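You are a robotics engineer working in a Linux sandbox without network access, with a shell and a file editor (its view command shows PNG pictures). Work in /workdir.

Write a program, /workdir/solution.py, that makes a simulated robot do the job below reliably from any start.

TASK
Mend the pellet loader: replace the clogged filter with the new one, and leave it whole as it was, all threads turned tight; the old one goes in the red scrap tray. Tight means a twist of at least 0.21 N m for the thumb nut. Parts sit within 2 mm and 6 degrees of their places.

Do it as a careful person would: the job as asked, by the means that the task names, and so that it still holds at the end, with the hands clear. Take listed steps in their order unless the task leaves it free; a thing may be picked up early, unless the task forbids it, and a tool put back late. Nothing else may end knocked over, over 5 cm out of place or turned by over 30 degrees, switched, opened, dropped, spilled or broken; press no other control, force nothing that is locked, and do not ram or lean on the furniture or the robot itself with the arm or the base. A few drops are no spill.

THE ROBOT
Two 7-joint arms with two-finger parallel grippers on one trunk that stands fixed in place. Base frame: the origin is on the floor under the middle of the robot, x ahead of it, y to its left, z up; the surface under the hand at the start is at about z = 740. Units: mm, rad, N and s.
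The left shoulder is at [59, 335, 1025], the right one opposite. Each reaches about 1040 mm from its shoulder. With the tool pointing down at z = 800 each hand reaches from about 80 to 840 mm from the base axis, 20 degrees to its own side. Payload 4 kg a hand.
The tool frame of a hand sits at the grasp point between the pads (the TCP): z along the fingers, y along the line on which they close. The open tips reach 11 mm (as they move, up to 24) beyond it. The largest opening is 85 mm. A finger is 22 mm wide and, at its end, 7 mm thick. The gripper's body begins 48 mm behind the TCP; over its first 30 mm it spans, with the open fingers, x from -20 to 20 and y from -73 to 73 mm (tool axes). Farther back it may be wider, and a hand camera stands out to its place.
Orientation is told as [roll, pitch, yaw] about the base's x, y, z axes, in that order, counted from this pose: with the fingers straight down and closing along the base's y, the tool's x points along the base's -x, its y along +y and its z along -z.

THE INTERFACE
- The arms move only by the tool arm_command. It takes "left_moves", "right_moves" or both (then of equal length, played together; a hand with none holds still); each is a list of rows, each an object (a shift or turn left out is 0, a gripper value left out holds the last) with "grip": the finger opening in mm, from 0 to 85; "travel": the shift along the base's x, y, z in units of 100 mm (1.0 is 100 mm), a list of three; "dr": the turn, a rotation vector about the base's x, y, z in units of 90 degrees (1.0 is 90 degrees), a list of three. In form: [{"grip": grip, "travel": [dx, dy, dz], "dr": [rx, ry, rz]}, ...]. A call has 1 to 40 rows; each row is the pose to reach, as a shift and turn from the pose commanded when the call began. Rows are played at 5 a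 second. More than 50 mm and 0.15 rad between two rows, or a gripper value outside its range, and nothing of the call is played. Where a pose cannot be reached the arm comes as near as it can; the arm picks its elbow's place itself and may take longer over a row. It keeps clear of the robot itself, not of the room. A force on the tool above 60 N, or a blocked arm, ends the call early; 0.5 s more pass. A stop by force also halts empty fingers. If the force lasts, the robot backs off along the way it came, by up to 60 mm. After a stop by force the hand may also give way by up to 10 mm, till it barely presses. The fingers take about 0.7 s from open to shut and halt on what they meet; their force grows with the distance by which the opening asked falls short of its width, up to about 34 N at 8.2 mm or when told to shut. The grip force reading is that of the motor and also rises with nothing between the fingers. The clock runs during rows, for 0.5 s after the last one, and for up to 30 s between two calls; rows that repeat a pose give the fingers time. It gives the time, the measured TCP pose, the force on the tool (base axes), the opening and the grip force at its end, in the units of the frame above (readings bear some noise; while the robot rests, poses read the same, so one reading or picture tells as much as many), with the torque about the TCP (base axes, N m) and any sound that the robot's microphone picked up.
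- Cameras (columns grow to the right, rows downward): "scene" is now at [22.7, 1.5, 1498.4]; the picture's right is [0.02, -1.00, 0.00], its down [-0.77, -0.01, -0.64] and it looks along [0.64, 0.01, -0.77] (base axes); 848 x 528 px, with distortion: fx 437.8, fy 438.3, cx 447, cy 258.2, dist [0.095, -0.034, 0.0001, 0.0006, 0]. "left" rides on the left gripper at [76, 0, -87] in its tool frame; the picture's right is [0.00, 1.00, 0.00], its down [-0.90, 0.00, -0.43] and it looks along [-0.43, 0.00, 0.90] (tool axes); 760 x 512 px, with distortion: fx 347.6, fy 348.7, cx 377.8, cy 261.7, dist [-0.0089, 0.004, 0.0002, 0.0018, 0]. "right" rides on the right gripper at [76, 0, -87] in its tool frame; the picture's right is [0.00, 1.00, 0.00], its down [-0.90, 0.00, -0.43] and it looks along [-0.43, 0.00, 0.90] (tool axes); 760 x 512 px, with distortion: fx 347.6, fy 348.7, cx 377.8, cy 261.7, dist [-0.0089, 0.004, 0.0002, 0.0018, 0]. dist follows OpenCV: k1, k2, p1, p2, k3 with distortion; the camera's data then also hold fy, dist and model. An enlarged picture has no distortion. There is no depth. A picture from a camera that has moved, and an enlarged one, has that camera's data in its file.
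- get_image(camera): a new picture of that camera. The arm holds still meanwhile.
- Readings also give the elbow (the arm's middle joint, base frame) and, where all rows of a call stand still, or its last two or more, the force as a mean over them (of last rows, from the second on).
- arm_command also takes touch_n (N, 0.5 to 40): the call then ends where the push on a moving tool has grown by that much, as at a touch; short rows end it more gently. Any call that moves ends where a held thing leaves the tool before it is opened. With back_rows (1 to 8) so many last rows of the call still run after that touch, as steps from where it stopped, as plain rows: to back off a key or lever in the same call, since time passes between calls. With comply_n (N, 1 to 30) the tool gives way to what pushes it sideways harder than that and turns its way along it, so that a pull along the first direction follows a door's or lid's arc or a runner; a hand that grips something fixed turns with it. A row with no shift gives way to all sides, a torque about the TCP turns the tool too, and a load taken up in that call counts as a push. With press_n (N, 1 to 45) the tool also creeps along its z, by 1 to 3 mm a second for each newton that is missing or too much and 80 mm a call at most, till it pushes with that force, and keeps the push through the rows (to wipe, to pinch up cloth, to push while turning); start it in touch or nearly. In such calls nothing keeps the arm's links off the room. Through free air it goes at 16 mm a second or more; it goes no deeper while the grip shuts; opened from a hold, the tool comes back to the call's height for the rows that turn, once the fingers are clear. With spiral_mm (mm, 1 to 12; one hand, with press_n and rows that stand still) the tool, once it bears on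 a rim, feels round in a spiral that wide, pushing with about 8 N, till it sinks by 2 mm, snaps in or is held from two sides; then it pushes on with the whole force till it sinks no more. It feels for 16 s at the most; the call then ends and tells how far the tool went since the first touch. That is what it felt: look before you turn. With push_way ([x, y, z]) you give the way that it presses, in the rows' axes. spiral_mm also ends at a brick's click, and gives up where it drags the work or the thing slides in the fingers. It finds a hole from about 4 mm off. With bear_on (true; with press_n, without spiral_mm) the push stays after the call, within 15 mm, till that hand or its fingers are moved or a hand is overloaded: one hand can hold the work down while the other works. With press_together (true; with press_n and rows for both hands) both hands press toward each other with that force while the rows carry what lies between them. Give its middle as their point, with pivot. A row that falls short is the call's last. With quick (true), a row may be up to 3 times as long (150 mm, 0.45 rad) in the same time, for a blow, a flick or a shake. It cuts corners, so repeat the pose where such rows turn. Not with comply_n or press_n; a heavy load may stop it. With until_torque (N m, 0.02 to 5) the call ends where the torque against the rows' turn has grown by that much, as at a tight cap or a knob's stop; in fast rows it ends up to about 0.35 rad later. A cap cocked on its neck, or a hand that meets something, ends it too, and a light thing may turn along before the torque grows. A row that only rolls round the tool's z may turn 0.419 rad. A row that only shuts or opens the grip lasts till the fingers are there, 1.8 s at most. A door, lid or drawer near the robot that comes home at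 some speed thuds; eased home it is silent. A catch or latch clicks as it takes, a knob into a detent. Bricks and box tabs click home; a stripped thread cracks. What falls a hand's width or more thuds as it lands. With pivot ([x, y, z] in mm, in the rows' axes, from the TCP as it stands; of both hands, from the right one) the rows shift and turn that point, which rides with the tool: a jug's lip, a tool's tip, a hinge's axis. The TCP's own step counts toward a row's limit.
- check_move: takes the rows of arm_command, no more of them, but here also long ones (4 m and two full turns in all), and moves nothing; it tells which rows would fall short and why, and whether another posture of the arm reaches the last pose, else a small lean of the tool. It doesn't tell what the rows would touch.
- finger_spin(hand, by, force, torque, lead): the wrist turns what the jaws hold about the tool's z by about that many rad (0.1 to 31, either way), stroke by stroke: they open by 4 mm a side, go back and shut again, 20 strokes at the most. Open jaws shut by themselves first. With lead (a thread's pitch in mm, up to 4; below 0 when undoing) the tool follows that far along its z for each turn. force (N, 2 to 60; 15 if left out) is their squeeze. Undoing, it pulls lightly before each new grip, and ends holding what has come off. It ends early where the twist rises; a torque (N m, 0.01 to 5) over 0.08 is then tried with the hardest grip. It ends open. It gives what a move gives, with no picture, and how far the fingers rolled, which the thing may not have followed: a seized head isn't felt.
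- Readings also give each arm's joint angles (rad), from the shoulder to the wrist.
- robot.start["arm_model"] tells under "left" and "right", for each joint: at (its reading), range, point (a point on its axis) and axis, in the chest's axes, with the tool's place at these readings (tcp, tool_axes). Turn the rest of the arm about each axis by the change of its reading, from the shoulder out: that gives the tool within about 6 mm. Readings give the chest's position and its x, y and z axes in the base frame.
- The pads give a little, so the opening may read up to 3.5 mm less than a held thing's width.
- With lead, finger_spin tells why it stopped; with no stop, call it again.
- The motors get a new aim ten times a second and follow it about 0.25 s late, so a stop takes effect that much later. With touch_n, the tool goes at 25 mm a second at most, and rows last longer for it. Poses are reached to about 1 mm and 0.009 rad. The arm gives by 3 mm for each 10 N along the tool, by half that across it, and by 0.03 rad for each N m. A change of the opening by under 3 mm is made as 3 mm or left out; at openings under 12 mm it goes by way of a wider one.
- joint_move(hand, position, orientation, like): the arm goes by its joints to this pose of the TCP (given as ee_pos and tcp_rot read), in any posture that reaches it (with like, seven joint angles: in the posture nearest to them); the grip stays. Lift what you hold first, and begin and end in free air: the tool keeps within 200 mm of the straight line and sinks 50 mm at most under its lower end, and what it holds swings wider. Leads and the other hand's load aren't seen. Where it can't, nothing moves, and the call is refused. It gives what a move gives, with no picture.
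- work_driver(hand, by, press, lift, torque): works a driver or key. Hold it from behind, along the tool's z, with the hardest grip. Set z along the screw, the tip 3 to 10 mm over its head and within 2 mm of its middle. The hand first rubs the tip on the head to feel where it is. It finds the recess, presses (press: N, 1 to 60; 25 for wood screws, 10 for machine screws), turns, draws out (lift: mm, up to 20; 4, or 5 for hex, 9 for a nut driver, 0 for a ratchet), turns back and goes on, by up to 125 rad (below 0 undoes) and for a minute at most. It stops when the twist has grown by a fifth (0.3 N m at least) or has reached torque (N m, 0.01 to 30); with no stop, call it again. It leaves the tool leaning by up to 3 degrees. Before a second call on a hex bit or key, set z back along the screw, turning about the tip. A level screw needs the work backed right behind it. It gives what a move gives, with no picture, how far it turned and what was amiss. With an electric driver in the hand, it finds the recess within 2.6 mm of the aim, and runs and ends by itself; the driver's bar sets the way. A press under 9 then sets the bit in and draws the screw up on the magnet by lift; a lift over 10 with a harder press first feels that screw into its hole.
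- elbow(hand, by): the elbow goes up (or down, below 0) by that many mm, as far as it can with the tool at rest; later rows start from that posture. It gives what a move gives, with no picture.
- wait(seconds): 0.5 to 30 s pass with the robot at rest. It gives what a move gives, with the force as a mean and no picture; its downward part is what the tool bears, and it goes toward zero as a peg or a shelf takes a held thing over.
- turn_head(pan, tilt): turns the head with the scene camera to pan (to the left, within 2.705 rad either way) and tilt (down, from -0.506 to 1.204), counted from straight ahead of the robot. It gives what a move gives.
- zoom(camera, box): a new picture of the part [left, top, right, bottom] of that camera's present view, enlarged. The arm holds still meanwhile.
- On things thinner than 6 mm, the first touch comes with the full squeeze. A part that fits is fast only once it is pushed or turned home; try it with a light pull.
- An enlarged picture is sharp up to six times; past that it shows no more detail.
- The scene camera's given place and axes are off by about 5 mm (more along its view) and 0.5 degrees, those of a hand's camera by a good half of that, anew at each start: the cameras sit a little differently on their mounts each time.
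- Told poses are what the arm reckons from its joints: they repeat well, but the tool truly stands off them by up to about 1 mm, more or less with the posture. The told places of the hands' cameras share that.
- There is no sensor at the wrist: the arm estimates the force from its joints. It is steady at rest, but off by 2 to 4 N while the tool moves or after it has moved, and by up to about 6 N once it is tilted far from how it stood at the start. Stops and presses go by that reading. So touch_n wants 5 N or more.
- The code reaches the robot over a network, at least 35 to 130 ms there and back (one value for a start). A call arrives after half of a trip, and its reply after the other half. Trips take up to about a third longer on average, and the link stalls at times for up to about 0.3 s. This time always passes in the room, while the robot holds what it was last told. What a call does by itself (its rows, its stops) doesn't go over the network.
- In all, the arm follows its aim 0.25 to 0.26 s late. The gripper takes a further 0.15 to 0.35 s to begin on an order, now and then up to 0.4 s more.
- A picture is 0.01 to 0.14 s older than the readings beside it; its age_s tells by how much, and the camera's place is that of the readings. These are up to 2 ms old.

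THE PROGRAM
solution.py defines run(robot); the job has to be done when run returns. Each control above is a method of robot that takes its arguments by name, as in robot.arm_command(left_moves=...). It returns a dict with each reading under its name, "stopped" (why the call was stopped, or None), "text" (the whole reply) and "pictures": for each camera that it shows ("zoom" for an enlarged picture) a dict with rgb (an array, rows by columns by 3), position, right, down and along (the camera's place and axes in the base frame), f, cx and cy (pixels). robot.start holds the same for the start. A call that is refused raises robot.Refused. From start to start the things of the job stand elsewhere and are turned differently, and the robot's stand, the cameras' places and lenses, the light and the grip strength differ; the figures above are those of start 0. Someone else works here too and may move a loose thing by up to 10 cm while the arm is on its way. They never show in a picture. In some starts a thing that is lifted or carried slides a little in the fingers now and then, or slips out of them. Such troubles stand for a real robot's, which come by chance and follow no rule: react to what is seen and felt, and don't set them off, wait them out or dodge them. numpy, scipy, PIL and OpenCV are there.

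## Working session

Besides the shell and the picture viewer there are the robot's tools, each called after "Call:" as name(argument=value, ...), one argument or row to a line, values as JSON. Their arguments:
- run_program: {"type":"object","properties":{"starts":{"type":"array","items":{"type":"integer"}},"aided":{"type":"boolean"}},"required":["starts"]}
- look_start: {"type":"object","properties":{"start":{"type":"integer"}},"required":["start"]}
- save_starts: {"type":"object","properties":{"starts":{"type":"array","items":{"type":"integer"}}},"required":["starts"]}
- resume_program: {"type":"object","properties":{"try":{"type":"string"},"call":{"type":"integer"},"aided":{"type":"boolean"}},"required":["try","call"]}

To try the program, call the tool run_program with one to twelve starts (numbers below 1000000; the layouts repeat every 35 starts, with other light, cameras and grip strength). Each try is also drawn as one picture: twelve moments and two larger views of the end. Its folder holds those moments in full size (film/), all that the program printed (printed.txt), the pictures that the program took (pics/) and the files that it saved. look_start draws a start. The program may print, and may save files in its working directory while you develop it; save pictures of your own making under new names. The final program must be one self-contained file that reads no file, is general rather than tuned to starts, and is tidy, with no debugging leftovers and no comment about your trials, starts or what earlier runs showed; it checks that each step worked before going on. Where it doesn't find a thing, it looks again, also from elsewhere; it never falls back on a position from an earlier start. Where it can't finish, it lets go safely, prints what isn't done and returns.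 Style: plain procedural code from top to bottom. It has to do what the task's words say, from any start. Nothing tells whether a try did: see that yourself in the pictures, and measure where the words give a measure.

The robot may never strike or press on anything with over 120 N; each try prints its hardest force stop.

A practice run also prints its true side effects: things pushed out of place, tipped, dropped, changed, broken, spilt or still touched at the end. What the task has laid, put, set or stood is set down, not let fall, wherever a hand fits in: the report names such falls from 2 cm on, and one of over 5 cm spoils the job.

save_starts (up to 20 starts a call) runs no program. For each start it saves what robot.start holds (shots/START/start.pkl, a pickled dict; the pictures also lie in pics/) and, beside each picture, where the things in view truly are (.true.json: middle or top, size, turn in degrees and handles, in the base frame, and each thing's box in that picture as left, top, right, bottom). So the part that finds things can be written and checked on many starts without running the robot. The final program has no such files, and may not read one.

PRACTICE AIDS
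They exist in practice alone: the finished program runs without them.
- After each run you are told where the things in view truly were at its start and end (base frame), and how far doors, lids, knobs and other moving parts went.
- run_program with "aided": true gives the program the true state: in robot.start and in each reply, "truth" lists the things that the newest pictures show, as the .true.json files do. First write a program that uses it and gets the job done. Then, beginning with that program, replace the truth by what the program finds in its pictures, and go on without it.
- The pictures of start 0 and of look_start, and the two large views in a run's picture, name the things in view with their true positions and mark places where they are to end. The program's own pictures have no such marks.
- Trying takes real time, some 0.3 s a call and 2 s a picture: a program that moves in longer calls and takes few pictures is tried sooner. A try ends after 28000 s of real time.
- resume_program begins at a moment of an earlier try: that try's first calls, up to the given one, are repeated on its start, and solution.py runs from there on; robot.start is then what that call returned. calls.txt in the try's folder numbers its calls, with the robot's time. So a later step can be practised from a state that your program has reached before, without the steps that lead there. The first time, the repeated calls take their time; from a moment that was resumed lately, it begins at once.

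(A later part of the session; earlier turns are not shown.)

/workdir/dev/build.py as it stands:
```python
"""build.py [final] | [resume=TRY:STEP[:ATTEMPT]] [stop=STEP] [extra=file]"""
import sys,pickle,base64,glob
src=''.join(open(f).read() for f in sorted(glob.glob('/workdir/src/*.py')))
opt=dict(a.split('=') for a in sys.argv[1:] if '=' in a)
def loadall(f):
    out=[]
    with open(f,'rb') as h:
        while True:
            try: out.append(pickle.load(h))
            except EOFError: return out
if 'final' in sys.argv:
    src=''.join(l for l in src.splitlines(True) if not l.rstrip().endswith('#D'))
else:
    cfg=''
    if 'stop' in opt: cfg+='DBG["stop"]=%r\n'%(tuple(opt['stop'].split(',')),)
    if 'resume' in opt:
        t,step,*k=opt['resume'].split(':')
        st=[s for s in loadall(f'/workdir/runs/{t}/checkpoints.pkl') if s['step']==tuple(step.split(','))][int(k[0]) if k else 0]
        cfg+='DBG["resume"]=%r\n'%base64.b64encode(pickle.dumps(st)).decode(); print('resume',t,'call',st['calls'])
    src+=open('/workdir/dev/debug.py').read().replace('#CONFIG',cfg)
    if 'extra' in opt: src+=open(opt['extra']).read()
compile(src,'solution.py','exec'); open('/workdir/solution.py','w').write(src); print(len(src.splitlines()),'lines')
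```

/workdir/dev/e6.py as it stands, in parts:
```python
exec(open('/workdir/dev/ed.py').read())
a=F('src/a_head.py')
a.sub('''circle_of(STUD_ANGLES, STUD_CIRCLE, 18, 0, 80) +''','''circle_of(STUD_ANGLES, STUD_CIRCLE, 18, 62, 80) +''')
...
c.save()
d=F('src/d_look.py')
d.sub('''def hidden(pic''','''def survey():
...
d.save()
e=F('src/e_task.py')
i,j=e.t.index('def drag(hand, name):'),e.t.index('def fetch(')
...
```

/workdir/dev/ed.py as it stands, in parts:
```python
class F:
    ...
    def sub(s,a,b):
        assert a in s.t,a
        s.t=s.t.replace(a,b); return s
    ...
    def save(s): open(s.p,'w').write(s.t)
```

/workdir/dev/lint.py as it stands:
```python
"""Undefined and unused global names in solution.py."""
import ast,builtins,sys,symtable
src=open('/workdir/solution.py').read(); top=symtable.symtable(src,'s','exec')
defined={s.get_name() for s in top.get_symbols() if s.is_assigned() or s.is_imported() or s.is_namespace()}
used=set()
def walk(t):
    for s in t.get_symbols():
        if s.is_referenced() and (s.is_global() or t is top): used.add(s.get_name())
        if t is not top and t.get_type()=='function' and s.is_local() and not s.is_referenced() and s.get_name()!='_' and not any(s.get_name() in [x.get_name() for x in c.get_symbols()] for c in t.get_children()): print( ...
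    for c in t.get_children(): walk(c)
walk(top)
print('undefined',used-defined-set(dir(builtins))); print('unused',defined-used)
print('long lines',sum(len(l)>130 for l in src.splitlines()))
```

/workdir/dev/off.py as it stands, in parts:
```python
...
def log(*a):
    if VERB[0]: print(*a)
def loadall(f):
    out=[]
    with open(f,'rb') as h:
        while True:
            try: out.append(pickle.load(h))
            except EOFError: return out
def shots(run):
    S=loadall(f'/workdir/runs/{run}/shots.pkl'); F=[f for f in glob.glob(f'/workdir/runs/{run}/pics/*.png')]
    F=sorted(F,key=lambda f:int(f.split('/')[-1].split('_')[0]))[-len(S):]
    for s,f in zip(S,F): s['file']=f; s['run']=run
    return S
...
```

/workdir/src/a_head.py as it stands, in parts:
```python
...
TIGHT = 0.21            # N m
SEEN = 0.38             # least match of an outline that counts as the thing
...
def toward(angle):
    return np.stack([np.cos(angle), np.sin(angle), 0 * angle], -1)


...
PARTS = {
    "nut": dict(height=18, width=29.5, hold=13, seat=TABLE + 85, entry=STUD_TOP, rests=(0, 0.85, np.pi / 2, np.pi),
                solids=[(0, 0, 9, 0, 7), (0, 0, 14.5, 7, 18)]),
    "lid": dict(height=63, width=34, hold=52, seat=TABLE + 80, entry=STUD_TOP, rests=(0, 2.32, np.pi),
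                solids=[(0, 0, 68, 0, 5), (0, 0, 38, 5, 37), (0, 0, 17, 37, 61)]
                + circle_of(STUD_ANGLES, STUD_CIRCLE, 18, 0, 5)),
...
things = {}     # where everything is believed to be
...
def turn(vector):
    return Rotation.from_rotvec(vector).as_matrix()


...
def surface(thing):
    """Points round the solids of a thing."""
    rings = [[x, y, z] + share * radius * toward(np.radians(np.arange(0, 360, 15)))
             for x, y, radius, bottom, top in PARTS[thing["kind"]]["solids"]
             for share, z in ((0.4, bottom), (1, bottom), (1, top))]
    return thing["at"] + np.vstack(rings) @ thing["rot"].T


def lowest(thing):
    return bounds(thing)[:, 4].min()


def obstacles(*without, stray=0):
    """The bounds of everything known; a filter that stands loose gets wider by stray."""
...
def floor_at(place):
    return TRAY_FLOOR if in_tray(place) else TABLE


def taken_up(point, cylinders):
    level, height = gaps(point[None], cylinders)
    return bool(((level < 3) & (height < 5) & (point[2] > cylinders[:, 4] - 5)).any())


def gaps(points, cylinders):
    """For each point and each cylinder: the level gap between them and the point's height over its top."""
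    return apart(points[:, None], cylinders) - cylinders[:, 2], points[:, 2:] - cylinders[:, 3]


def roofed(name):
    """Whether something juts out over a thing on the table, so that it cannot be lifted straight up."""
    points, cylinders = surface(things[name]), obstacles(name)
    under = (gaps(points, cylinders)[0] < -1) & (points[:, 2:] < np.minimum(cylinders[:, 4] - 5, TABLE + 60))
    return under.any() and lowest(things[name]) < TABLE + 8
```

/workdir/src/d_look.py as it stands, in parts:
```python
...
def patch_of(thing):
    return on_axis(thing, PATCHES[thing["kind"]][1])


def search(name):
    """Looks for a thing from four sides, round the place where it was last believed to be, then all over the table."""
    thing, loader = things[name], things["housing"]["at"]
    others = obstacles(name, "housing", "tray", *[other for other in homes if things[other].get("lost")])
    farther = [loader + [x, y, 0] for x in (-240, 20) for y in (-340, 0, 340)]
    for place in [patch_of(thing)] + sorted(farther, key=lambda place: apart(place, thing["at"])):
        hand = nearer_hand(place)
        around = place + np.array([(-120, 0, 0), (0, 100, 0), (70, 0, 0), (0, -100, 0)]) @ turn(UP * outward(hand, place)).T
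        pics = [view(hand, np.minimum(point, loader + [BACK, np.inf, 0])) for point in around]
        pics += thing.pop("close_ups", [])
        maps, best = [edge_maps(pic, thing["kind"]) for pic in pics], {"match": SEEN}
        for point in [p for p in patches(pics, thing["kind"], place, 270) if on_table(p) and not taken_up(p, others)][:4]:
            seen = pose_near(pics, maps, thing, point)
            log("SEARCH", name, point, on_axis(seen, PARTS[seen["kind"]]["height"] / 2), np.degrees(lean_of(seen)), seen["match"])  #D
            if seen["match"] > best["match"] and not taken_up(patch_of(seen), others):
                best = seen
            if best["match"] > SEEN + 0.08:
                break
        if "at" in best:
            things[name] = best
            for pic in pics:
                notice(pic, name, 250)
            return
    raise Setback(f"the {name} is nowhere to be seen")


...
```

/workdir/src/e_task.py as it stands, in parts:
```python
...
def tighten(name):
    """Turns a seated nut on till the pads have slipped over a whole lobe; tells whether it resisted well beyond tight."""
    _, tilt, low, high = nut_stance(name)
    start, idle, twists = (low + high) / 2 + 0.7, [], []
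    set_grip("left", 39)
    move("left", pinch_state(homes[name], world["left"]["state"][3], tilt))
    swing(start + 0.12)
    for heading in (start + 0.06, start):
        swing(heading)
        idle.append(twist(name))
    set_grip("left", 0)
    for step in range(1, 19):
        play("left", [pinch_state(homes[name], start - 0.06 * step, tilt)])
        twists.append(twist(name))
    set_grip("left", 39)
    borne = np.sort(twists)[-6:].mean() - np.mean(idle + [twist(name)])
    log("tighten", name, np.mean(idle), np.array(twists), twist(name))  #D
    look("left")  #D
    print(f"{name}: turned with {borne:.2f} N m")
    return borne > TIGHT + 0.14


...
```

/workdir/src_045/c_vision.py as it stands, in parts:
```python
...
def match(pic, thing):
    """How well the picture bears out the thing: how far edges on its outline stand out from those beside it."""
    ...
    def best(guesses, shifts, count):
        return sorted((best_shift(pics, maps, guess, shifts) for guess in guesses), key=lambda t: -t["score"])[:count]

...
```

View /workdir/runs/048_start612/film.png

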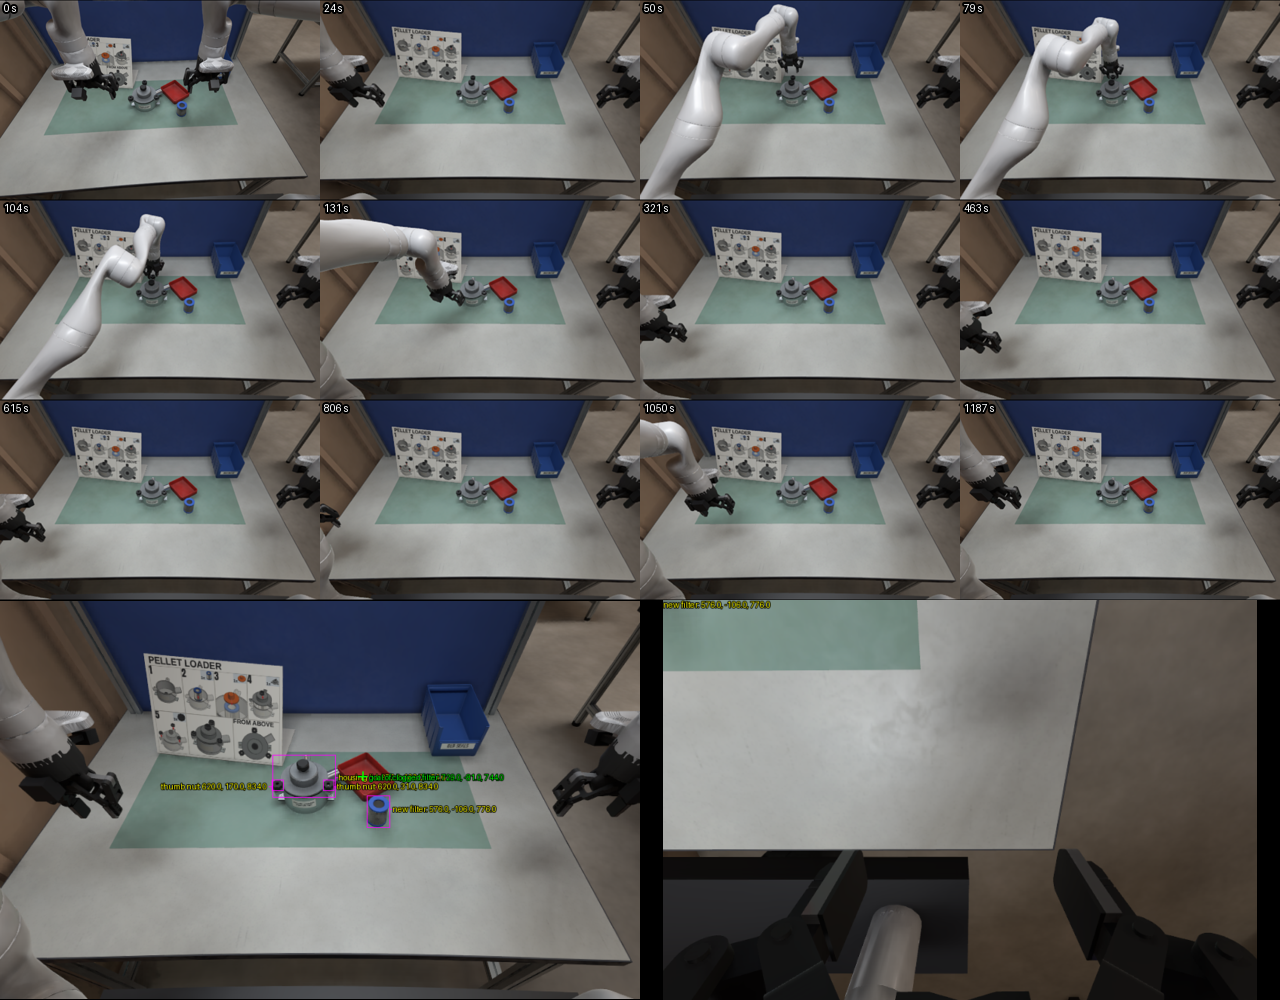

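```bash
cd /workdir && sed -n '/^def patches/,$p' src/c_vision.py
```

```text
def patches(pics, kind, middle, half):
    """Points, best first, at which the pictures agree on a patch of this kind's size and colour."""
    colour, _, radius, least, _ = PATCHES[kind]
    images, heights, layers = [shade(pic, colour) for pic in pics], TABLE + np.arange(12, 160, 8), []
    images = [np.clip(image - np.median(image) - 0.2, 0, 0.7 if colour == "dark" else 0.25) for image in images]
    for z in heights:
        planes = [from_above(pic, image, middle, z, half, 3) for pic, image in zip(pics, images)]
        contrasts = [ring_contrast(values, seen, 3, (0, radius), (radius + 3, radius + 12)) for _, values, seen in planes]
        layers.append(np.sort(contrasts, 0)[-3:].mean(0))
    score, points = np.max(layers, 0), planes[0][0]
    points[..., 2] = heights[np.argmax(layers, 0)]
    peaks = (score > least) & (score == cv2.dilate(score, np.ones((2 * radius // 3 + 2,) * 2)))
    log("patches", np.column_stack([points[peaks], score[peaks]])[np.argsort(-score[peaks])[:5]].round(2).tolist())  #D
    return points[peaks][np.argsort(-score[peaks])]


def edge_maps(pic, kind):
    """How clear an edge lies near each pixel, for sixteen directions of its normal."""
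    (rows, columns), blur = pic["free"].shape, PATCHES[kind][4] / 2
    pixels = np.stack(np.meshgrid(np.arange(columns), np.arange(rows)), -1)
    maps = [edge_strength(pic, kind, pixels, np.tile(way[:2], (rows, 1))) for way in toward(np.arange(16) * np.pi / 8)]
    return np.array([cv2.GaussianBlur(cv2.dilate(np.minimum(m, 0.2), np.ones((3, 3))), (0, 0), blur) for m in maps])


def best_shift(pics, maps, guess, shifts):
    """The guess moved by that one of the shifts which brings most edge under its outline in all the pictures."""
    scores, middle = 0, on_axis(guess, PARTS[guess["kind"]]["height"] / 2)
    for pic, edges in zip(pics, maps):
        _, pixels, across, _ = outline(pic, guess)
        way = np.round(np.arctan2(across[:, 1], across[:, 0]) * 8 / np.pi) % 16
        first = np.column_stack([way, np.round(pixels[:, ::-1])])[in_view(pic, pixels)] @ edges.strides // edges.itemsize
        jumps = np.round(project(pic, middle + shifts) - project(pic, middle)) @ [1, edges.shape[2]]
        every = first.astype(int)[::1 + len(first) // 80]
        scores = scores + edges.take(every[:, None] + jumps.astype(int), mode="clip").sum(0) / max(len(every), 30)
    return dict(guess, at=guess["at"] + shifts[np.argmax(scores)], score=scores.max())


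def at_rest(thing):
    """The thing as it would rest on what is under it, if it nearly does; else None."""
    part, axis = PARTS[thing["kind"]], thing["rot"][:, 2]
    change = min((lean - lean_of(thing) for lean in part["rests"]), key=abs)
    rest = turned(thing, change * toward(np.arctan2(axis[0], -axis[1])), on_axis(thing, part["hold"]))
    gap = lowest(rest) - floor_at(rest["at"])
    if abs(change) < (0.1 if thing["kind"] == "lid" else 0.25) and (abs(gap) < 4 or gap > 9):
        return dict(rest, at=rest["at"] - UP * gap * (gap < 4))
    return None


def pose_near(pics, maps, thing, point):
    """The pose, leaning in whatever way, in which the pictures show the thing with its patch near this point."""
    (_, height, _, _, step), rests = PATCHES[thing["kind"]], PARTS[thing["kind"]]["rests"]

    def grid(wide, high):
        return step * np.mgrid[-wide:wide + 1, -wide:wide + 1, -high:high + 1].reshape(3, -1).T

    def best(guesses, shifts, count):
        return sorted((best_shift(pics, maps, guess, shifts) for guess in guesses), key=lambda t: -t["score"])[:count]

    def leaning(leans, rise):
        for lean in leans:
            for way in np.linspace(0, 2 * np.pi, 1 + int(32 * np.sin(lean)), endpoint=False):
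                rot = turn(lean * toward(way)) @ turn(UP * (way + np.pi / 2 if lean > 1 else yaw_of(thing["rot"])))
                yield {"kind": thing["kind"], "rot": rot, "at": point + rise * UP - height * rot[:, 2]}

    lying = [dict(t, at=t["at"] + UP * (floor_at(point) - lowest(t))) for t in leaning(rests, 0)]
    propped = [t for rise in (-9, 0, 9) for t in leaning(np.arange(0, max(*rests, 1.5) + 0.1, np.pi / 16), rise * step)
               if lowest(t) > TABLE - 3 * step]
    found = []
    for guess in best(lying, grid(9, 0), 4) + best(propped, grid(6, 4), 8):
        guess = best(spins(guess), grid(1, 1), 1)[0]
        seen = fit(pics, guess, (4, 4, 4, 0.12, 0.12, 0.1), guess["rot"], (5, 4, 3, 2))
        seen = max(spins(seen), key=lambda t: sum(match(pic, t) for pic in pics)) if thing["kind"] == "nut" else seen
        seen = fit(pics, seen, (3, 3, 3, 0.1, 0.1, 0.1), seen["rot"])
        log("    pose", on_axis(seen, PARTS[seen["kind"]]["height"] / 2), lean_of(seen), lowest(seen), guess["score"], seen["match"], bool(at_rest(seen)))  #D
        if at_rest(seen):
            seen = fit(pics, at_rest(seen), (2, 2, 1, 0, 0, 0.1), reaches=(1.5, 1))
        doubt = 0.07 + (lowest(seen) < TABLE - 4)
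        found.append(at_rest(seen) or dict(seen, match=seen["match"] - doubt, support=seen["support"] - doubt))
    return max(found, key=lambda t: t["support"])
```

```bash
cd /workdir && for s in 604 605 611 602 613 614 615 616 617 618 619; do echo == $s; grep "SEARCH\|RIGHTING\|RAKE\|TEXT\|STEP.* [1-5]$" runs/048_start$s/log.txt | sed 's/np.float64//g' | cut -c1-150; done | head -120
```

```text
== 604
 132.5 #71 TEXT ['heard: thud'] [623.74 157.19 866.07  -1.2   -0.24] [ 0.6 -0.2 -0.9] 49.9
 132.5 #71 STEP remove ('nut 1',) 1
 143.3 #82 SEARCH nut 1 [599.81 100.79 752.  ] [601.41  99.39 749.  ] 180.000 0.447
 143.3 #82 SEARCH nut 1 [560.81 -25.21 752.  ] [564.   -21.4  759.42] 51.971 0.187
 143.3 #82 SEARCH nut 1 [608.81 -49.21 752.  ] [611.46 -39.24 766.99] 48.701 0.219
 143.3 #82 SEARCH nut 1 [638.81 -58.21 760.  ] [641.66 -55.05 769.15] 48.701 0.245
 314.7 #166 TEXT ['heard: thud', 'stopped in row 21 (left hand): the held thing left the tool; the commanded pose is now the measured one'] [508.67  6
 314.7 #166 STEP remove ('nut 3',) 1
 325.2 #177 SEARCH nut 3 [535.84  24.24 752.  ] [537.15  22.71 749.  ] 180.000 0.475
 481.4 #271 RIGHTING nut 1 left ((-2.572297246631596), (-0.55), array([ 0.,  0., 13.]), 29.5)
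 517.4 #293 SEARCH nut 1 [567.55  98.78 752.  ] [566.66  97.22 754.5 ] 90.000 0.741
 517.4 #293 RIGHTING nut 1 left ((0.8329898844399728), (-0.010000000000000009), array([ 0.,  0., 13.]), 29.5)
 562.7 #315 SEARCH nut 1 [562.82 109.3  752.  ] [565.47 108.67 749.  ] 0.000 0.717
 766.2 #459 RIGHTING nut 3 left ((1.2709568728950793), (-0.55), array([ 0.,  0., 13.]), 29.5)
 800.0 #481 SEARCH nut 3 [520.8   60.89 752.  ] [520.93  61.56 754.5 ] 90.000 0.710
 800.0 #481 RIGHTING nut 3 left ((-2.0241002410247297), (-0.55), array([ 0.,  0., 13.]), 29.5)
 844.5 #503 SEARCH nut 3 [519.74  61.86 752.  ] [518.82  60.8  749.  ] 0.000 0.743
== 605
 119.3 #60 TEXT ['heard: thud'] [636.   190.7  865.85   0.55   0.08] [-0.2  1.   1.5] 49.6
 119.3 #60 STEP remove ('nut 1',) 1
 130.0 #71 SEARCH nut 1 [596.9  192.56 752.  ] [595.75 192.26 749.  ] 180.000 0.433
 130.0 #71 SEARCH nut 1 [899.9  321.56 752.  ] [901.75 332.16 754.5 ] 90.000 0.277
 130.0 #71 SEARCH nut 1 [659.9  123.56 880.  ] [663.73 143.92 754.5 ] 90.000 0.127
 130.0 #71 SEARCH nut 1 [689.9  -71.44 800.  ] [676.54 -77.39 814.67] 90.000 0.234
 410.1 #219 SEARCH cover [564.76  77.59 760.  ] [566.85  81.22 754.5 ] 0.000 0.765
 472.0 #249 RIGHTING nut 1 left ((-2.573001160834961), (-0.55), array([ 0.,  0., 13.]), 29.5)
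 507.3 #271 SEARCH nut 1 [573.02 203.81 752.  ] [572.29 204.25 754.5 ] 90.000 0.675
 507.3 #271 RIGHTING nut 1 left ((-1.746252305717697), (-0.55), array([ 0.,  0., 13.]), 29.5)
 557.2 #293 SEARCH nut 1 [570.59 205.18 752.  ] [570.11 203.79 749.  ] 0.000 0.696
== 611
 127.6 #66 TEXT ['heard: thud'] [575.5    0.46 866.66  -1.36   0.37] [-1.   0.3 -0.2] 49.9
 127.6 #66 STEP remove ('nut 1',) 1
 138.7 #77 SEARCH nut 1 [502.16 -20.44 752.  ] [501.84 -20.15 749.  ] 180.000 0.438
 138.7 #77 SEARCH nut 1 [ 484.16 -251.44  752.  ] [ 489.7  -248.03  755.47] 127.383 0.230
 138.7 #77 SEARCH nut 1 [ 595.16 -206.44  752.  ] [ 583.45 -196.85  770.61] 48.701 0.233
 138.7 #77 SEARCH nut 1 [ 502.16 -245.44  752.  ] [ 504.05 -237.98  761.8 ] 129.674 0.224
 450.8 #255 RIGHTING nut 1 left ((-1.3796094890043888), (-0.55), array([ 0.,  0., 13.]), 29.5)
 486.9 #277 SEARCH nut 1 [500.35 -19.73 752.  ] [499.97 -18.95 754.5 ] 90.000 0.730
 486.9 #277 RIGHTING nut 1 left ((-1.926234007359941), (-0.55), array([ 0.,  0., 13.]), 29.5)
 535.5 #299 SEARCH nut 1 [499.23 -20.81 752.  ] [501.54 -19.67 749.  ] 0.000 0.691
== 602
 125.5 #66 TEXT ['heard: thud'] [590.68 -49.36 866.4    0.4   -0.27] [ 0.3 -0.6  0.5] 49.9
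 125.5 #66 STEP remove ('nut 1',) 1
 137.5 #77 SEARCH nut 1 [578.63 -53.08 752.  ] [577.06 -53.11 749.  ] 0.000 0.725
== 613
 108.4 #56 TEXT ['heard: thud'] [575.91 160.71 866.54   0.16   0.13] [-0.6  0.2  0.8] 49.6
 108.4 #56 STEP remove ('nut 1',) 1
 118.6 #67 SEARCH nut 1 [521.37 279.32 752.  ] [519.45 280.34 749.  ] 180.000 0.470
 408.6 #243 RIGHTING nut 1 left ((0.47141703661003453), (-0.55), array([ 0.,  0., 13.]), 29.5)
 426.9 #250 TEXT elbow [325.1, 575.9, 1239.8] [570.1  334.28 794.44  -1.49   0.8 ]
 445.9 #265 SEARCH nut 1 [569.93 333.44 752.  ] [568.83 333.83 754.5 ] 90.000 0.748
 445.9 #265 RIGHTING nut 1 left ((-1.7511809459698915), (-0.46), array([ 0.,  0., 13.]), 29.5)
 496.8 #287 SEARCH nut 1 [571.45 335.89 752.  ] [570.66 333.83 749.  ] 0.000 0.696
 603.9 #353 TEXT ['stopped in row 3 (left hand): the held thing left the tool; the commanded pose is now the measured one'] [649.61 283.55 824.1   -0.
 603.9 #353 STEP fasten ('nut 2',) 1
 614.9 #364 SEARCH nut 2 [661.67 307.55 752.  ] [660.98 308.41 749.  ] 0.000 0.705
== 614
 122.3 #66 TEXT ['heard: thud'] [577.56  17.89 866.4   -0.63  -0.01] [-0.8  1.3  0.3] 49.9
 122.3 #66 STEP remove ('nut 1',) 1
 132.7 #77 SEARCH nut 1 [444.53  78.82 752.  ] [442.43  80.89 749.  ] 180.000 0.522
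 422.4 #250 RIGHTING nut 1 left ((-0.799153905348073), (-0.55), array([ 0.,  0., 13.]), 29.5)
 462.2 #272 SEARCH nut 1 [509.66  31.55 752.  ] [510.95  31.83 754.5 ] 90.000 0.709
 462.2 #272 RIGHTING nut 1 left ((-1.841924616872137), (-0.55), array([ 0.,  0., 13.]), 29.5)
 511.0 #294 SEARCH nut 1 [510.98  31.6  752.  ] [510.6   30.29 749.  ] 0.000 0.690
== 615
 129.7 #71 TEXT ['heard: thud'] [574.41 109.43 865.3   -1.36   0.02] [-1.2 -0.6  0.6] 50.0
 129.7 #71 STEP remove ('nut 1',) 1
 140.5 #82 SEARCH nut 1 [547.11 303.98 752.  ] [547.36 307.46 749.  ] 180.000 0.574
 427.1 #256 RIGHTING nut 1 left ((-0.11188271512062803), (-0.55), array([ 0.,  0., 13.]), 29.5)
 446.8 #265 TEXT elbow [367.1, 546.0, 1214.0] [587.97 314.18 755.91  -1.54   0.8 ]
 461.2 #278 SEARCH nut 1 [585.21 312.57 752.  ] [585.06 313.37 754.5 ] 90.000 0.751
 461.2 #278 RIGHTING nut 1 left ((-1.5393489750555005), (-0.010000000000000009), array([ 0.,  0., 13.]), 29.5)
 509.1 #300 SEARCH nut 1 [585.96 319.24 752.  ] [585.99 318.06 749.  ] 0.000 0.758
== 616
 114.4 #56 TEXT ['heard: thud'] [573.7  197.04 866.33  -0.98   0.32] [-2.5 -0.3  1. ] 49.6
 114.4 #56 STEP remove ('nut 1',) 1
 125.0 #67 SEARCH nut 1 [492.24 139.46 752.  ] [493.41 136.09 752.7 ] 48.701 0.693
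 366.4 #210 STEP install ('new filter',) 1
 385.7 #223 TEXT ['stopped in row 2 (left hand): the held thing left the tool; the commanded pose is now the measured one'] [527.75  51.71 833.2   -0.
 385.7 #223 STEP install ('new filter',) 2
 387.1 #224 STEP install ('new filter',) 3
 397.9 #235 SEARCH new filter [532.44  48.27 768.  ] [530.61  55.11 776.  ] 0.000 0.831
 474.2 #280 RIGHTING nut 1 left ((1.9444445290034198), (-0.09999999999999998), array([ 0.,  0., 13.]), 29.5)
 508.7 #302 SEARCH nut 1 [512.45 113.57 752.  ] [515.03 113.94 749.  ] 0.000 0.792
== 617
 128.8 #71 TEXT ['heard: thud'] [577.06 163.86 866.75  -0.36   0.08] [ 0.7 -0.9  0.1] 50.4
 128.8 #71 STEP remove ('nut 1',) 1
 139.1 #82 SEARCH nut 1 [546.97 158.37 752.  ] [547.65 158.84 749.  ] 180.000 0.460
 139.1 #82 SEARCH nut 1 [513.97 -42.63 752.  ] [517.13 -37.35 760.92] 55.486 0.160
 139.1 #82 SEARCH nut 1 [627.97 -84.63 752.  ] [623.05 -75.03 762.37] 48.701 0.267
 139.1 #82 SEARCH nut 1 [558.97 -51.63 760.  ] [541.54 -45.05 761.76] 48.701 0.217
 438.3 #254 RIGHTING nut 1 left ((-2.706069482239093), (-0.55), array([ 0.,  0., 13.]), 29.5)
 478.6 #276 SEARCH nut 1 [579.68 320.58 752.  ] [579.26 321.   754.5 ] 90.000 0.747
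 478.6 #276 RIGHTING nut 1 left ((-1.520371517934813), (-0.010000000000000009), array([ 0.,  0., 13.]), 29.5)
 526.5 #298 SEARCH nut 1 [577.6  324.88 752.  ] [576.72 325.3  749.  ] 0.000 0.779
== 618
 117.4 #61 STEP remove ('nut 1',) 1
 128.7 #72 SEARCH nut 1 [596.75  96.46 752.  ] [597.74  94.79 749.  ] 180.000 0.455
 128.7 #72 SEARCH nut 1 [ 701.75 -110.54  752.  ] [ 710.38 -101.55  761.45] 57.956 0.216
 128.7 #72 SEARCH nut 1 [638.75 171.46 896.  ] [655.94 158.06 754.5 ] 90.000 0.109
 128.7 #72 SEARCH nut 1 [ 785.75 -107.54  752.  ] [ 792.29 -110.17  752.7 ] 48.701 0.177
 450.2 #253 RIGHTING nut 1 left ((-2.226713505415137), (-0.55), array([ 0.,  0., 13.]), 29.5)
 485.7 #275 SEARCH nut 1 [562.64  94.02 752.  ] [561.76  93.18 754.5 ] 90.000 0.771
 485.7 #275 RIGHTING nut 1 left ((0.8255821104389931), (-0.010000000000000009), array([ 0.,  0., 13.]), 29.5)
 535.6 #297 SEARCH nut 1 [556.62 104.37 752.  ] [557.25 103.54 749.  ] 0.000 0.734
 562.3 #304 TEXT ['heard: thud', 'stopped in row 7 (left hand): the held thing left the tool; the commanded pose is now the measured one'] [646.84 122
 562.3 #304 STEP fasten ('nut 1',) 1
 572.5 #314 SEARCH nut 1 [508.89  -6.05 752.  ] [508.01  -8.26 749.  ] 180.000 0.543
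 572.5 #314 RIGHTING nut 1 left ((0.11155543798010026), (-0.55), array([ 0.,  0., 13.]), 29.5)
 622.5 #336 SEARCH nut 1 [514.17  -7.39 752.  ] [514.76  -6.23 754.5 ] 90.000 0.755
 622.5 #336 RIGHTING nut 1 left ((-1.8955418380579592), (-0.55), array([ 0.,  0., 13.]), 29.5)
 670.2 #358 SEARCH nut 1 [521.26  -1.64 752.  ] [520.86  -3.16 749.  ] 0.000 0.718
== 619
 119.4 #60 TEXT ['heard: thud'] [582.95  39.43 866.18  -1.31   0.29] [-2.   0.6 -0.4] 49.5
 119.4 #60 STEP remove ('nut 1',) 1
 130.3 #71 SEARCH nut 1 [562.83 103.17 752.  ] [563.36 103.93 749.  ] 0.000 0.614
```

```bash
cd /workdir && python3 - <<'E'
exec(open('dev/ed.py').read())
f=F('src/a_head.py')
f.sub('''def roofed(name):''','''def borne(thing, cylinders):
    """Whether a thing rests on the table or on one of these cylinders, and is not in mid-air."""
    level, height = gaps(surface(thing), cylinders)
    return lowest(thing) < floor_at(thing["at"]) + 12 or ((level < 10) & (height < 15)).any()


def roofed(name):''')
f.save()
f=F('src/d_look.py')
f.sub('''            if seen["match"] > best["match"] and not taken_up(patch_of(seen), others):''','''            if seen["match"] > best["match"] and not taken_up(patch_of(seen), others) and borne(seen, obstacles(name)):''')
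f.save()
f=F('src/e_task.py')
f.sub('''    borne = np.sort(twists)''','''    reached = np.sort(twists)''').sub('{borne:.2f}','{reached:.2f}').sub('return borne > TIGHT','return reached > TIGHT')
f.save()
E
cat > dev/t48.py <<'E'
exec(open('/workdir/dev/off.py').read())
import re
# every accepted search result on record that was well above the table: would it pass borne()?
n=0; bad=[]
for d in sorted(glob.glob('/workdir/runs/0[2-4]*')):
    try: L=[l for l in open(d+'/log.txt') if ' SEARCH ' in l]
    except OSError: continue
    if not L: continue
    try: S=loadall(d+'/shots.pkl')
    except Exception: continue
    for l in L:
        m=re.match(r'\s*\S+ #(\d+) SEARCH (.*?) \[(.*?)\] \[(.*?)\] (\S+) (\S+)',l)
        if not m or float(m[6])<SEEN: continue
        s=[s for s in S if s['n']<=int(m[1])]
        if not s: continue
        things.clear(); things.update(s[-1]['things']); name=m[2]
        if name not in things: continue
        mid=np.array(m[4].split(),float); kind=things[name]['kind']; n+=1
        ok=[]
        for a in np.arange(0,6.28,1.57):
            rot=turn(np.radians(float(m[5]))*toward(np.array(a)))
            t=dict(kind=kind,rot=rot,at=mid-PARTS[kind]['height']/2*rot[:,2]); ok.append(borne(t,obstacles(name)))
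        if not all(ok): bad.append((d[-12:],name,mid.round(),m[5],m[6],sum(ok)))
print(n,'accepted;',len(bad),'would now be refused')
for b in bad: print(*b)
E
python3 dev/t48.py
```

```text
391 accepted; 23 would now be refused
/026_start50 nut 1 [238. -44. 781.] 122.172 0.424 0
/026_start50 nut 1 [238. -47. 781.] 121.977 0.414 0
/026_start50 nut 1 [240. -41. 784.] 122.198 0.463 0
/026_start50 nut 1 [212.  34. 775.] 90.000 0.402 0
/026_start50 nut 1 [ 187. -170.  822.] 90.000 0.403 0
/026_start50 nut 1 [ 110. -358.  807.] 90.000 0.452 0
048_start612 nut 1 [318. 506. 857.] 48.701 0.541 0
048_start612 nut 1 [259. 521. 866.] 107.674 0.421 0
048_start612 nut 1 [310. 507. 875.] 129.038 0.464 0
048_start612 nut 1 [271. 495. 872.] 48.701 0.471 0
048_start612 nut 1 [320. 512. 860.] 48.701 0.477 0
048_start612 nut 1 [316. 506. 855.] 48.701 0.547 0
048_start612 nut 1 [257. 524. 872.] 111.022 0.392 0
048_start612 nut 1 [318. 508. 858.] 48.701 0.524 0
048_start612 nut 1 [320. 512. 860.] 48.701 0.446 0
048_start612 nut 1 [300. 442. 863.] 129.089 0.452 0
048_start612 nut 1 [235. 717. 773.] 90.000 0.576 0
048_start612 nut 1 [313. 507. 851.] 48.701 0.521 0
048_start612 nut 1 [321. 508. 860.] 48.701 0.535 0
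048_start612 nut 1 [267. 475. 866.] 48.701 0.539 0
048_start612 nut 1 [274. 441. 856.] 119.513 0.467 0
048_start612 nut 1 [318. 508. 857.] 48.701 0.536 0
048_start612 nut 1 [318. 508. 857.] 48.701 0.524 0
```

```bash
cd /workdir && python3 dev/build.py final && python3 dev/lint.py | grep -v "unused local"; cp solution.py dev/final_049.py; rm -rf src_049; cp -r src src_049; grep -n "log(\|DBG\|truth\|#D\|open(" solution.py | head; awk 'length>130' solution.py | wc -l; diff dev/final_045.py solution.py | grep -c '^[<>]'
```

```text
1634 lines
undefined set()
unused {'run'}
long lines 0
461:    pic = dict(pic, log=np.log(smooth + 8), free=np.pad(np.ones_like(smooth[2:-2, 2:-2, 0]), 2))
0
34
```

Call:
run_program(
  starts=[700,701,702,703,704,705,706,707,708,709,710,711],
)

```text
start 700: the program ran to its end; ended at 683 s after 416 calls; force stops 0; side effects: none; picture: runs/049_start700/film.png
truly, at the start (base frame, mm): new filter middle [484.0, 52.0, 776.0], turned 12.0 degrees; housing lid middle [673.0, 150.0, 851.0], turned -90.0 degrees; thumb nut middle [740.0, 150.0, 834.0], turned -90.0 degrees; thumb nut middle [620.0, 220.0, 834.0], turned -90.0 degrees; thumb nut middle [620.0, 81.0, 834.0], turned -90.0 degrees; red scrap tray top [700.0, -180.0, 744.0], turned -90.0 degrees
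truly, at the end (base frame, mm): housing lid middle [672.0, 151.0, 851.0], turned -90.0 degrees; thumb nut middle [740.0, 150.0, 834.0], turned -117.0 degrees; thumb nut middle [620.0, 220.0, 834.0], turned 149.0 degrees; thumb nut middle [620.0, 81.0, 834.0], turned -88.0 degrees; clogged filter middle [701.0, -182.0, 780.0], turned -116.0 degrees; red scrap tray top [700.0, -180.0, 744.0], turned -90.0 degrees
nut 1: turned with 0.60 N m
nut 2: turned with 0.45 N m
nut 3: turned with 0.56 N m
The new filter is in, the loader is closed and tight, and the clogged filter is in the tray.

start 701: the program ran to its end; ended at 747 s after 475 calls; force stops 0; side effects: none; picture: runs/049_start701/film.png
truly, at the start (base frame, mm): new filter middle [510.0, 71.0, 776.0], turned -97.0 degrees; housing lid middle [723.0, 150.0, 851.0], turned -90.0 degrees; thumb nut middle [790.0, 150.0, 834.0], turned -90.0 degrees; thumb nut middle [670.0, 220.0, 834.0], turned -90.0 degrees; thumb nut middle [670.0, 81.0, 834.0], turned -90.0 degrees; red scrap tray top [750.0, -180.0, 744.0], turned -90.0 degrees
truly, at the end (base frame, mm): housing lid middle [723.0, 150.0, 851.0], turned -90.0 degrees; thumb nut middle [790.0, 150.0, 834.0], turned -113.0 degrees; thumb nut middle [670.0, 220.0, 834.0], turned -170.0 degrees; thumb nut middle [670.0, 81.0, 834.0], turned -42.0 degrees; clogged filter middle [750.0, -180.0, 780.0], turned -114.0 degrees; red scrap tray top [750.0, -180.0, 744.0], turned -90.0 degrees
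install lid: the lid slipped out of the fingers
nut 1: turned with 0.18 N m
nut 1: turned with 0.55 N m
nut 2: turned with 0.55 N m
nut 3: turned with 0.56 N m
The new filter is in, the loader is closed and tight, and the clogged filter is in the tray.

start 702: the program ran to its end; ended at 671 s after 411 calls; force stops 0; side effects: none; picture: runs/049_start702/film.png
truly, at the start (base frame, mm): new filter middle [543.0, -178.0, 776.0], turned 30.0 degrees; housing lid middle [673.0, 0.0, 851.0], turned -90.0 degrees; thumb nut middle [740.0, 0.0, 834.0], turned -90.0 degrees; thumb nut middle [620.0, 70.0, 834.0], turned -90.0 degrees; thumb nut middle [620.0, -69.0, 834.0], turned -90.0 degrees; red scrap tray top [668.0, -236.0, 744.0], turned -88.0 degrees
truly, at the end (base frame, mm): housing lid middle [673.0, 0.0, 851.0], turned -90.0 degrees; thumb nut middle [740.0, 0.0, 834.0], turned -79.0 degrees; thumb nut middle [620.0, 70.0, 834.0], turned 125.0 degrees; thumb nut middle [620.0, -69.0, 834.0], turned -162.0 degrees; clogged filter middle [661.0, -236.0, 780.0], turned -110.0 degrees; red scrap tray top [668.0, -236.0, 744.0], turned -88.0 degrees; scrap tray middle [668.0, -236.0, 757.0], turned -88.0 degrees
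nut 1: turned with 0.47 N m
nut 2: turned with 0.60 N m
nut 3: turned with 0.49 N m
The new filter is in, the loader is closed and tight, and the clogged filter is in the tray.

start 703: the program ran to its end; ended at 640 s after 414 calls; force stops 0; side effects: none; picture: runs/049_start703/film.png
truly, at the start (base frame, mm): new filter middle [599.0, -100.0, 776.0], turned -6.0 degrees; housing lid middle [673.0, 100.0, 851.0], turned -90.0 degrees; thumb nut middle [740.0, 100.0, 834.0], turned -90.0 degrees; thumb nut middle [620.0, 169.0, 834.0], turned -90.0 degrees; thumb nut middle [620.0, 31.0, 834.0], turned -90.0 degrees; red scrap tray top [700.0, -230.0, 744.0], turned -90.0 degrees
truly, at the end (base frame, mm): housing lid middle [673.0, 99.0, 851.0], turned -90.0 degrees; thumb nut middle [740.0, 100.0, 834.0], turned -91.0 degrees; thumb nut middle [620.0, 169.0, 834.0], turned -104.0 degrees; thumb nut middle [620.0, 31.0, 834.0], turned -27.0 degrees; clogged filter middle [701.0, -230.0, 780.0], turned -117.0 degrees; red scrap tray top [700.0, -230.0, 744.0], turned -90.0 degrees
nut 1: turned with 0.67 N m
nut 2: turned with 0.62 N m
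nut 3: turned with 0.74 N m
The new filter is in, the loader is closed and tight, and the clogged filter is in the tray.

start 704: the program ran to its end; ended at 664 s after 418 calls; force stops 0; side effects: none; picture: runs/049_start704/film.png
truly, at the start (base frame, mm): new filter middle [506.0, 96.0, 776.0], turned -25.0 degrees; housing lid middle [673.0, 0.0, 851.0], turned -90.0 degrees; thumb nut middle [740.0, 0.0, 834.0], turned -90.0 degrees; thumb nut middle [620.0, 69.0, 834.0], turned -90.0 degrees; thumb nut middle [620.0, -69.0, 834.0], turned -90.0 degrees; red scrap tray top [728.0, -163.0, 744.0], turned -166.0 degrees
truly, at the end (base frame, mm): housing lid middle [672.0, -1.0, 851.0], turned -90.0 degrees; thumb nut middle [740.0, 0.0, 834.0], turned -135.0 degrees; thumb nut middle [620.0, 69.0, 834.0], turned 143.0 degrees; thumb nut middle [620.0, -69.0, 834.0], turned 106.0 degrees; clogged filter middle [727.0, -163.0, 780.0], turned -105.0 degrees; red scrap tray top [728.0, -163.0, 744.0], turned -166.0 degrees
nut 1: turned with 0.48 N m
nut 2: turned with 0.51 N m
nut 3: turned with 0.51 N m
The new filter is in, the loader is closed and tight, and the clogged filter is in the tray.

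start 705: the program ran to its end; ended at 679 s after 402 calls; force stops 0; side effects: none; picture: runs/049_start705/film.png
truly, at the start (base frame, mm): new filter middle [681.0, 316.0, 776.0], turned -44.0 degrees; housing lid middle [723.0, 150.0, 851.0], turned -90.0 degrees; thumb nut middle [790.0, 150.0, 834.0], turned -90.0 degrees; thumb nut middle [670.0, 220.0, 834.0], turned -90.0 degrees; thumb nut middle [670.0, 81.0, 834.0], turned -90.0 degrees; red scrap tray top [638.0, -54.0, 744.0], turned -10.0 degrees; scrap tray middle [638.0, -54.0, 757.0], turned -10.0 degrees
truly, at the end (base frame, mm): housing lid middle [723.0, 150.0, 851.0], turned -90.0 degrees; thumb nut middle [790.0, 150.0, 834.0], turned 160.0 degrees; thumb nut middle [670.0, 220.0, 834.0], turned -53.0 degrees; thumb nut middle [670.0, 81.0, 834.0], turned -158.0 degrees; clogged filter middle [636.0, -47.0, 780.0], turned -100.0 degrees; red scrap tray top [638.0, -54.0, 744.0], turned -10.0 degrees
nut 1: turned with 0.78 N m
nut 2: turned with 0.59 N m
nut 3: turned with 0.63 N m
The new filter is in, the loader is closed and tight, and the clogged filter is in the tray.

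start 706: the program ran to its end; ended at 685 s after 417 calls; force stops 0; side effects: none; picture: runs/049_start706/film.png
truly, at the start (base frame, mm): new filter middle [692.0, 45.0, 776.0], turned 135.0 degrees; housing lid middle [673.0, 200.0, 851.0], turned -90.0 degrees; thumb nut middle [740.0, 200.0, 834.0], turned -90.0 degrees; thumb nut middle [620.0, 269.0, 834.0], turned -90.0 degrees; thumb nut middle [620.0, 131.0, 834.0], turned -90.0 degrees; red scrap tray top [700.0, -130.0, 744.0], turned -90.0 degrees; scrap tray middle [700.0, -130.0, 757.0], turned -90.0 degrees
truly, at the end (base frame, mm): housing lid middle [673.0, 200.0, 851.0], turned -90.0 degrees; thumb nut middle [740.0, 200.0, 834.0], turned 11.0 degrees; thumb nut middle [620.0, 269.0, 834.0], turned -74.0 degrees; thumb nut middle [620.0, 131.0, 834.0], turned -136.0 degrees; clogged filter middle [701.0, -130.0, 780.0], turned -115.0 degrees; red scrap tray top [700.0, -130.0, 744.0], turned -90.0 degrees
nut 1: turned with 0.47 N m
nut 2: turned with 0.59 N m
nut 3: turned with 0.55 N m
The new filter is in, the loader is closed and tight, and the clogged filter is in the tray.

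start 707: the program ran to its end; ended at 769 s after 466 calls; force stops 0; side effects: none; picture: runs/049_start707/film.png
truly, at the start (base frame, mm): new filter middle [576.0, -176.0, 776.0], turned -130.0 degrees; housing lid middle [673.0, 0.0, 851.0], turned -90.0 degrees; thumb nut middle [740.0, 0.0, 834.0], turned -90.0 degrees; thumb nut middle [620.0, 70.0, 834.0], turned -90.0 degrees; thumb nut middle [620.0, -69.0, 834.0], turned -90.0 degrees; red scrap tray top [700.0, -330.0, 744.0], turned -90.0 degrees; scrap tray middle [700.0, -330.0, 757.0], turned -90.0 degrees
truly, at the end (base frame, mm): housing lid middle [673.0, 1.0, 851.0], turned -90.0 degrees; thumb nut middle [740.0, 0.0, 834.0], turned -102.0 degrees; thumb nut middle [620.0, 70.0, 834.0], turned -158.0 degrees; thumb nut middle [620.0, -69.0, 834.0], turned -55.0 degrees; clogged filter middle [700.0, -330.0, 780.0], turned -119.0 degrees; red scrap tray top [700.0, -330.0, 744.0], turned -90.0 degrees; scrap tray middle [700.0, -330.0, 757.0], turned -90.0 degrees
install lid: the lid slipped out of the fingers
nut 1: turned with 0.60 N m
nut 2: turned with 0.49 N m
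fasten nut 3: the nut 3 slipped out of the fingers
nut 3: turned with 0.52 N m
The new filter is in, the loader is closed and tight, and the clogged filter is in the tray.

start 708: the program ran to its end; ended at 679 s after 424 calls; force stops 0; side effects: none; picture: runs/049_start708/film.png
truly, at the start (base frame, mm): new filter middle [555.0, 8.0, 776.0], turned -176.0 degrees; housing lid middle [673.0, 100.0, 851.0], turned -90.0 degrees; thumb nut middle [740.0, 100.0, 834.0], turned -90.0 degrees; thumb nut middle [620.0, 169.0, 834.0], turned -90.0 degrees; thumb nut middle [620.0, 31.0, 834.0], turned -90.0 degrees; red scrap tray top [606.0, -183.0, 744.0], turned 5.0 degrees; scrap tray middle [606.0, -183.0, 757.0], turned 5.0 degrees
truly, at the end (base frame, mm): housing lid middle [674.0, 100.0, 851.0], turned -90.0 degrees; thumb nut middle [740.0, 100.0, 834.0], turned -70.0 degrees; thumb nut middle [620.0, 169.0, 834.0], turned 135.0 degrees; thumb nut middle [620.0, 31.0, 834.0], turned -59.0 degrees; clogged filter middle [606.0, -182.0, 780.0], turned -111.0 degrees; red scrap tray top [606.0, -183.0, 744.0], turned 5.0 degrees; scrap tray middle [606.0, -183.0, 757.0], turned 5.0 degrees
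nut 1: turned with 0.58 N m
nut 2: turned with 0.52 N m
nut 3: turned with 0.53 N m
The new filter is in, the loader is closed and tight, and the clogged filter is in the tray.

start 709: the program ran to its end; ended at 678 s after 421 calls; force stops 0; side effects: none; picture: runs/049_start709/film.png
truly, at the start (base frame, mm): new filter middle [568.0, 157.0, 776.0], turned -133.0 degrees; housing lid middle [723.0, 150.0, 851.0], turned -90.0 degrees; thumb nut middle [790.0, 150.0, 834.0], turned -90.0 degrees; thumb nut middle [670.0, 219.0, 834.0], turned -90.0 degrees; thumb nut middle [670.0, 81.0, 834.0], turned -90.0 degrees; red scrap tray top [573.0, -109.0, 744.0], turned -118.0 degrees; scrap tray middle [573.0, -109.0, 757.0], turned -118.0 degrees
truly, at the end (base frame, mm): housing lid middle [723.0, 150.0, 851.0], turned -90.0 degrees; thumb nut middle [790.0, 150.0, 834.0], turned -107.0 degrees; thumb nut middle [670.0, 219.0, 834.0], turned 162.0 degrees; thumb nut middle [670.0, 81.0, 834.0], turned 87.0 degrees; clogged filter middle [576.0, -105.0, 780.0], turned -104.0 degrees; red scrap tray top [573.0, -109.0, 744.0], turned -118.0 degrees
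nut 1: turned with 0.45 N m
nut 2: turned with 0.58 N m
nut 3: turned with 0.52 N m
The new filter is in, the loader is closed and tight, and the clogged filter is in the tray.

start 710: the program ran to its end; ended at 712 s after 444 calls; force stops 0; side effects: none; picture: runs/049_start710/film.png
truly, at the start (base frame, mm): new filter middle [566.0, 119.0, 776.0], turned -61.0 degrees; housing lid middle [723.0, 150.0, 851.0], turned -90.0 degrees; thumb nut middle [790.0, 150.0, 834.0], turned -90.0 degrees; thumb nut middle [670.0, 219.0, 834.0], turned -90.0 degrees; thumb nut middle [670.0, 81.0, 834.0], turned -90.0 degrees; red scrap tray top [750.0, -180.0, 744.0], turned -90.0 degrees; scrap tray middle [750.0, -180.0, 757.0], turned -90.0 degrees
truly, at the end (base frame, mm): housing lid middle [724.0, 150.0, 851.0], turned -90.0 degrees; thumb nut middle [790.0, 150.0, 834.0], turned -159.0 degrees; thumb nut middle [670.0, 219.0, 834.0], turned -77.0 degrees; thumb nut middle [670.0, 81.0, 834.0], turned -112.0 degrees; clogged filter middle [752.0, -179.0, 780.0], turned -117.0 degrees; red scrap tray top [750.0, -180.0, 744.0], turned -90.0 degrees
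nut 1: turned with 0.29 N m
nut 1: turned with 0.69 N m
nut 2: turned with 0.43 N m
nut 3: turned with 0.54 N m
The new filter is in, the loader is closed and tight, and the clogged filter is in the tray.

start 711: the program ran to its end; ended at 658 s after 408 calls; force stops 0; side effects: none; picture: runs/049_start711/film.png
truly, at the start (base frame, mm): new filter middle [747.0, -46.0, 776.0], turned 175.0 degrees; housing lid middle [673.0, 100.0, 851.0], turned -90.0 degrees; thumb nut middle [740.0, 100.0, 834.0], turned -90.0 degrees; thumb nut middle [620.0, 170.0, 834.0], turned -90.0 degrees; thumb nut middle [620.0, 31.0, 834.0], turned -90.0 degrees; red scrap tray top [618.0, -165.0, 744.0], turned 100.0 degrees; scrap tray middle [618.0, -165.0, 757.0], turned 100.0 degrees
truly, at the end (base frame, mm): housing lid middle [672.0, 100.0, 851.0], turned -90.0 degrees; thumb nut middle [740.0, 100.0, 834.0], turned -131.0 degrees; thumb nut middle [620.0, 170.0, 834.0], turned 165.0 degrees; thumb nut middle [620.0, 31.0, 834.0], turned 147.0 degrees; clogged filter middle [624.0, -166.0, 780.0], turned -109.0 degrees; red scrap tray top [618.0, -165.0, 744.0], turned 100.0 degrees; scrap tray middle [618.0, -165.0, 757.0], turned 100.0 degrees
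nut 1: turned with 0.73 N m
nut 2: turned with 0.52 N m
nut 3: turned with 0.56 N m
The new filter is in, the loader is closed and tight, and the clogged filter is in the tray.
```

```bash
cd /workdir && cat dev/seated.py | head -20; python3 dev/seated.py 049
```

```text
import glob,json,sys,numpy as np,cv2
from PIL import Image
ims=[]
for d in sorted(glob.glob(f'/workdir/runs/{sys.argv[1]}_start*')):
    R=[]
    for f in sorted(glob.glob(d+'/pics/*left.json'),key=lambda f:int(f.split('/')[-1].split('_')[0])):
        j=json.load(open(f)); j=j.get('camera_data',j)
        r,dn,al,p=(np.array(j[k],float) for k in ('right','down','along','position'))
        x=-.9*dn-.43*al; z=-.43*dn+.9*al; x/=np.linalg.norm(x); z/=np.linalg.norm(z)
        R.append((f[:-5]+'.png',p-76*x+(87+16.7)*z))
    lid=[r for r in R if abs(r[1][2]-917)<4 and r[1][0]>640]; c=lid[-1][1]
    row=[]
    for h in (856,887):
        F=[r for r in R if abs(r[1][2]-h)<4.5 and np.hypot(*(r[1]-c)[:2])<22]
        im=np.array(Image.open(F[-1][0]).convert('RGB'))[70:430,200:560]; im=(255*(im/255.)**.75).astype('u1')
        row.append(cv2.resize(im,(270,270),interpolation=cv2.INTER_AREA))
    im=np.ascontiguousarray(np.hstack(row)); cv2.putText(im,d.split('start')[-1],(5,22),0,.7,(255,0,255),2); ims.append(im)
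while len(ims)%3: ims.append(0*ims[0])
Image.fromarray(np.vstack([np.hstack(ims[k:k+3]) for k in range(0,len(ims),3)])).save('/workdir/pics/m.png')
```

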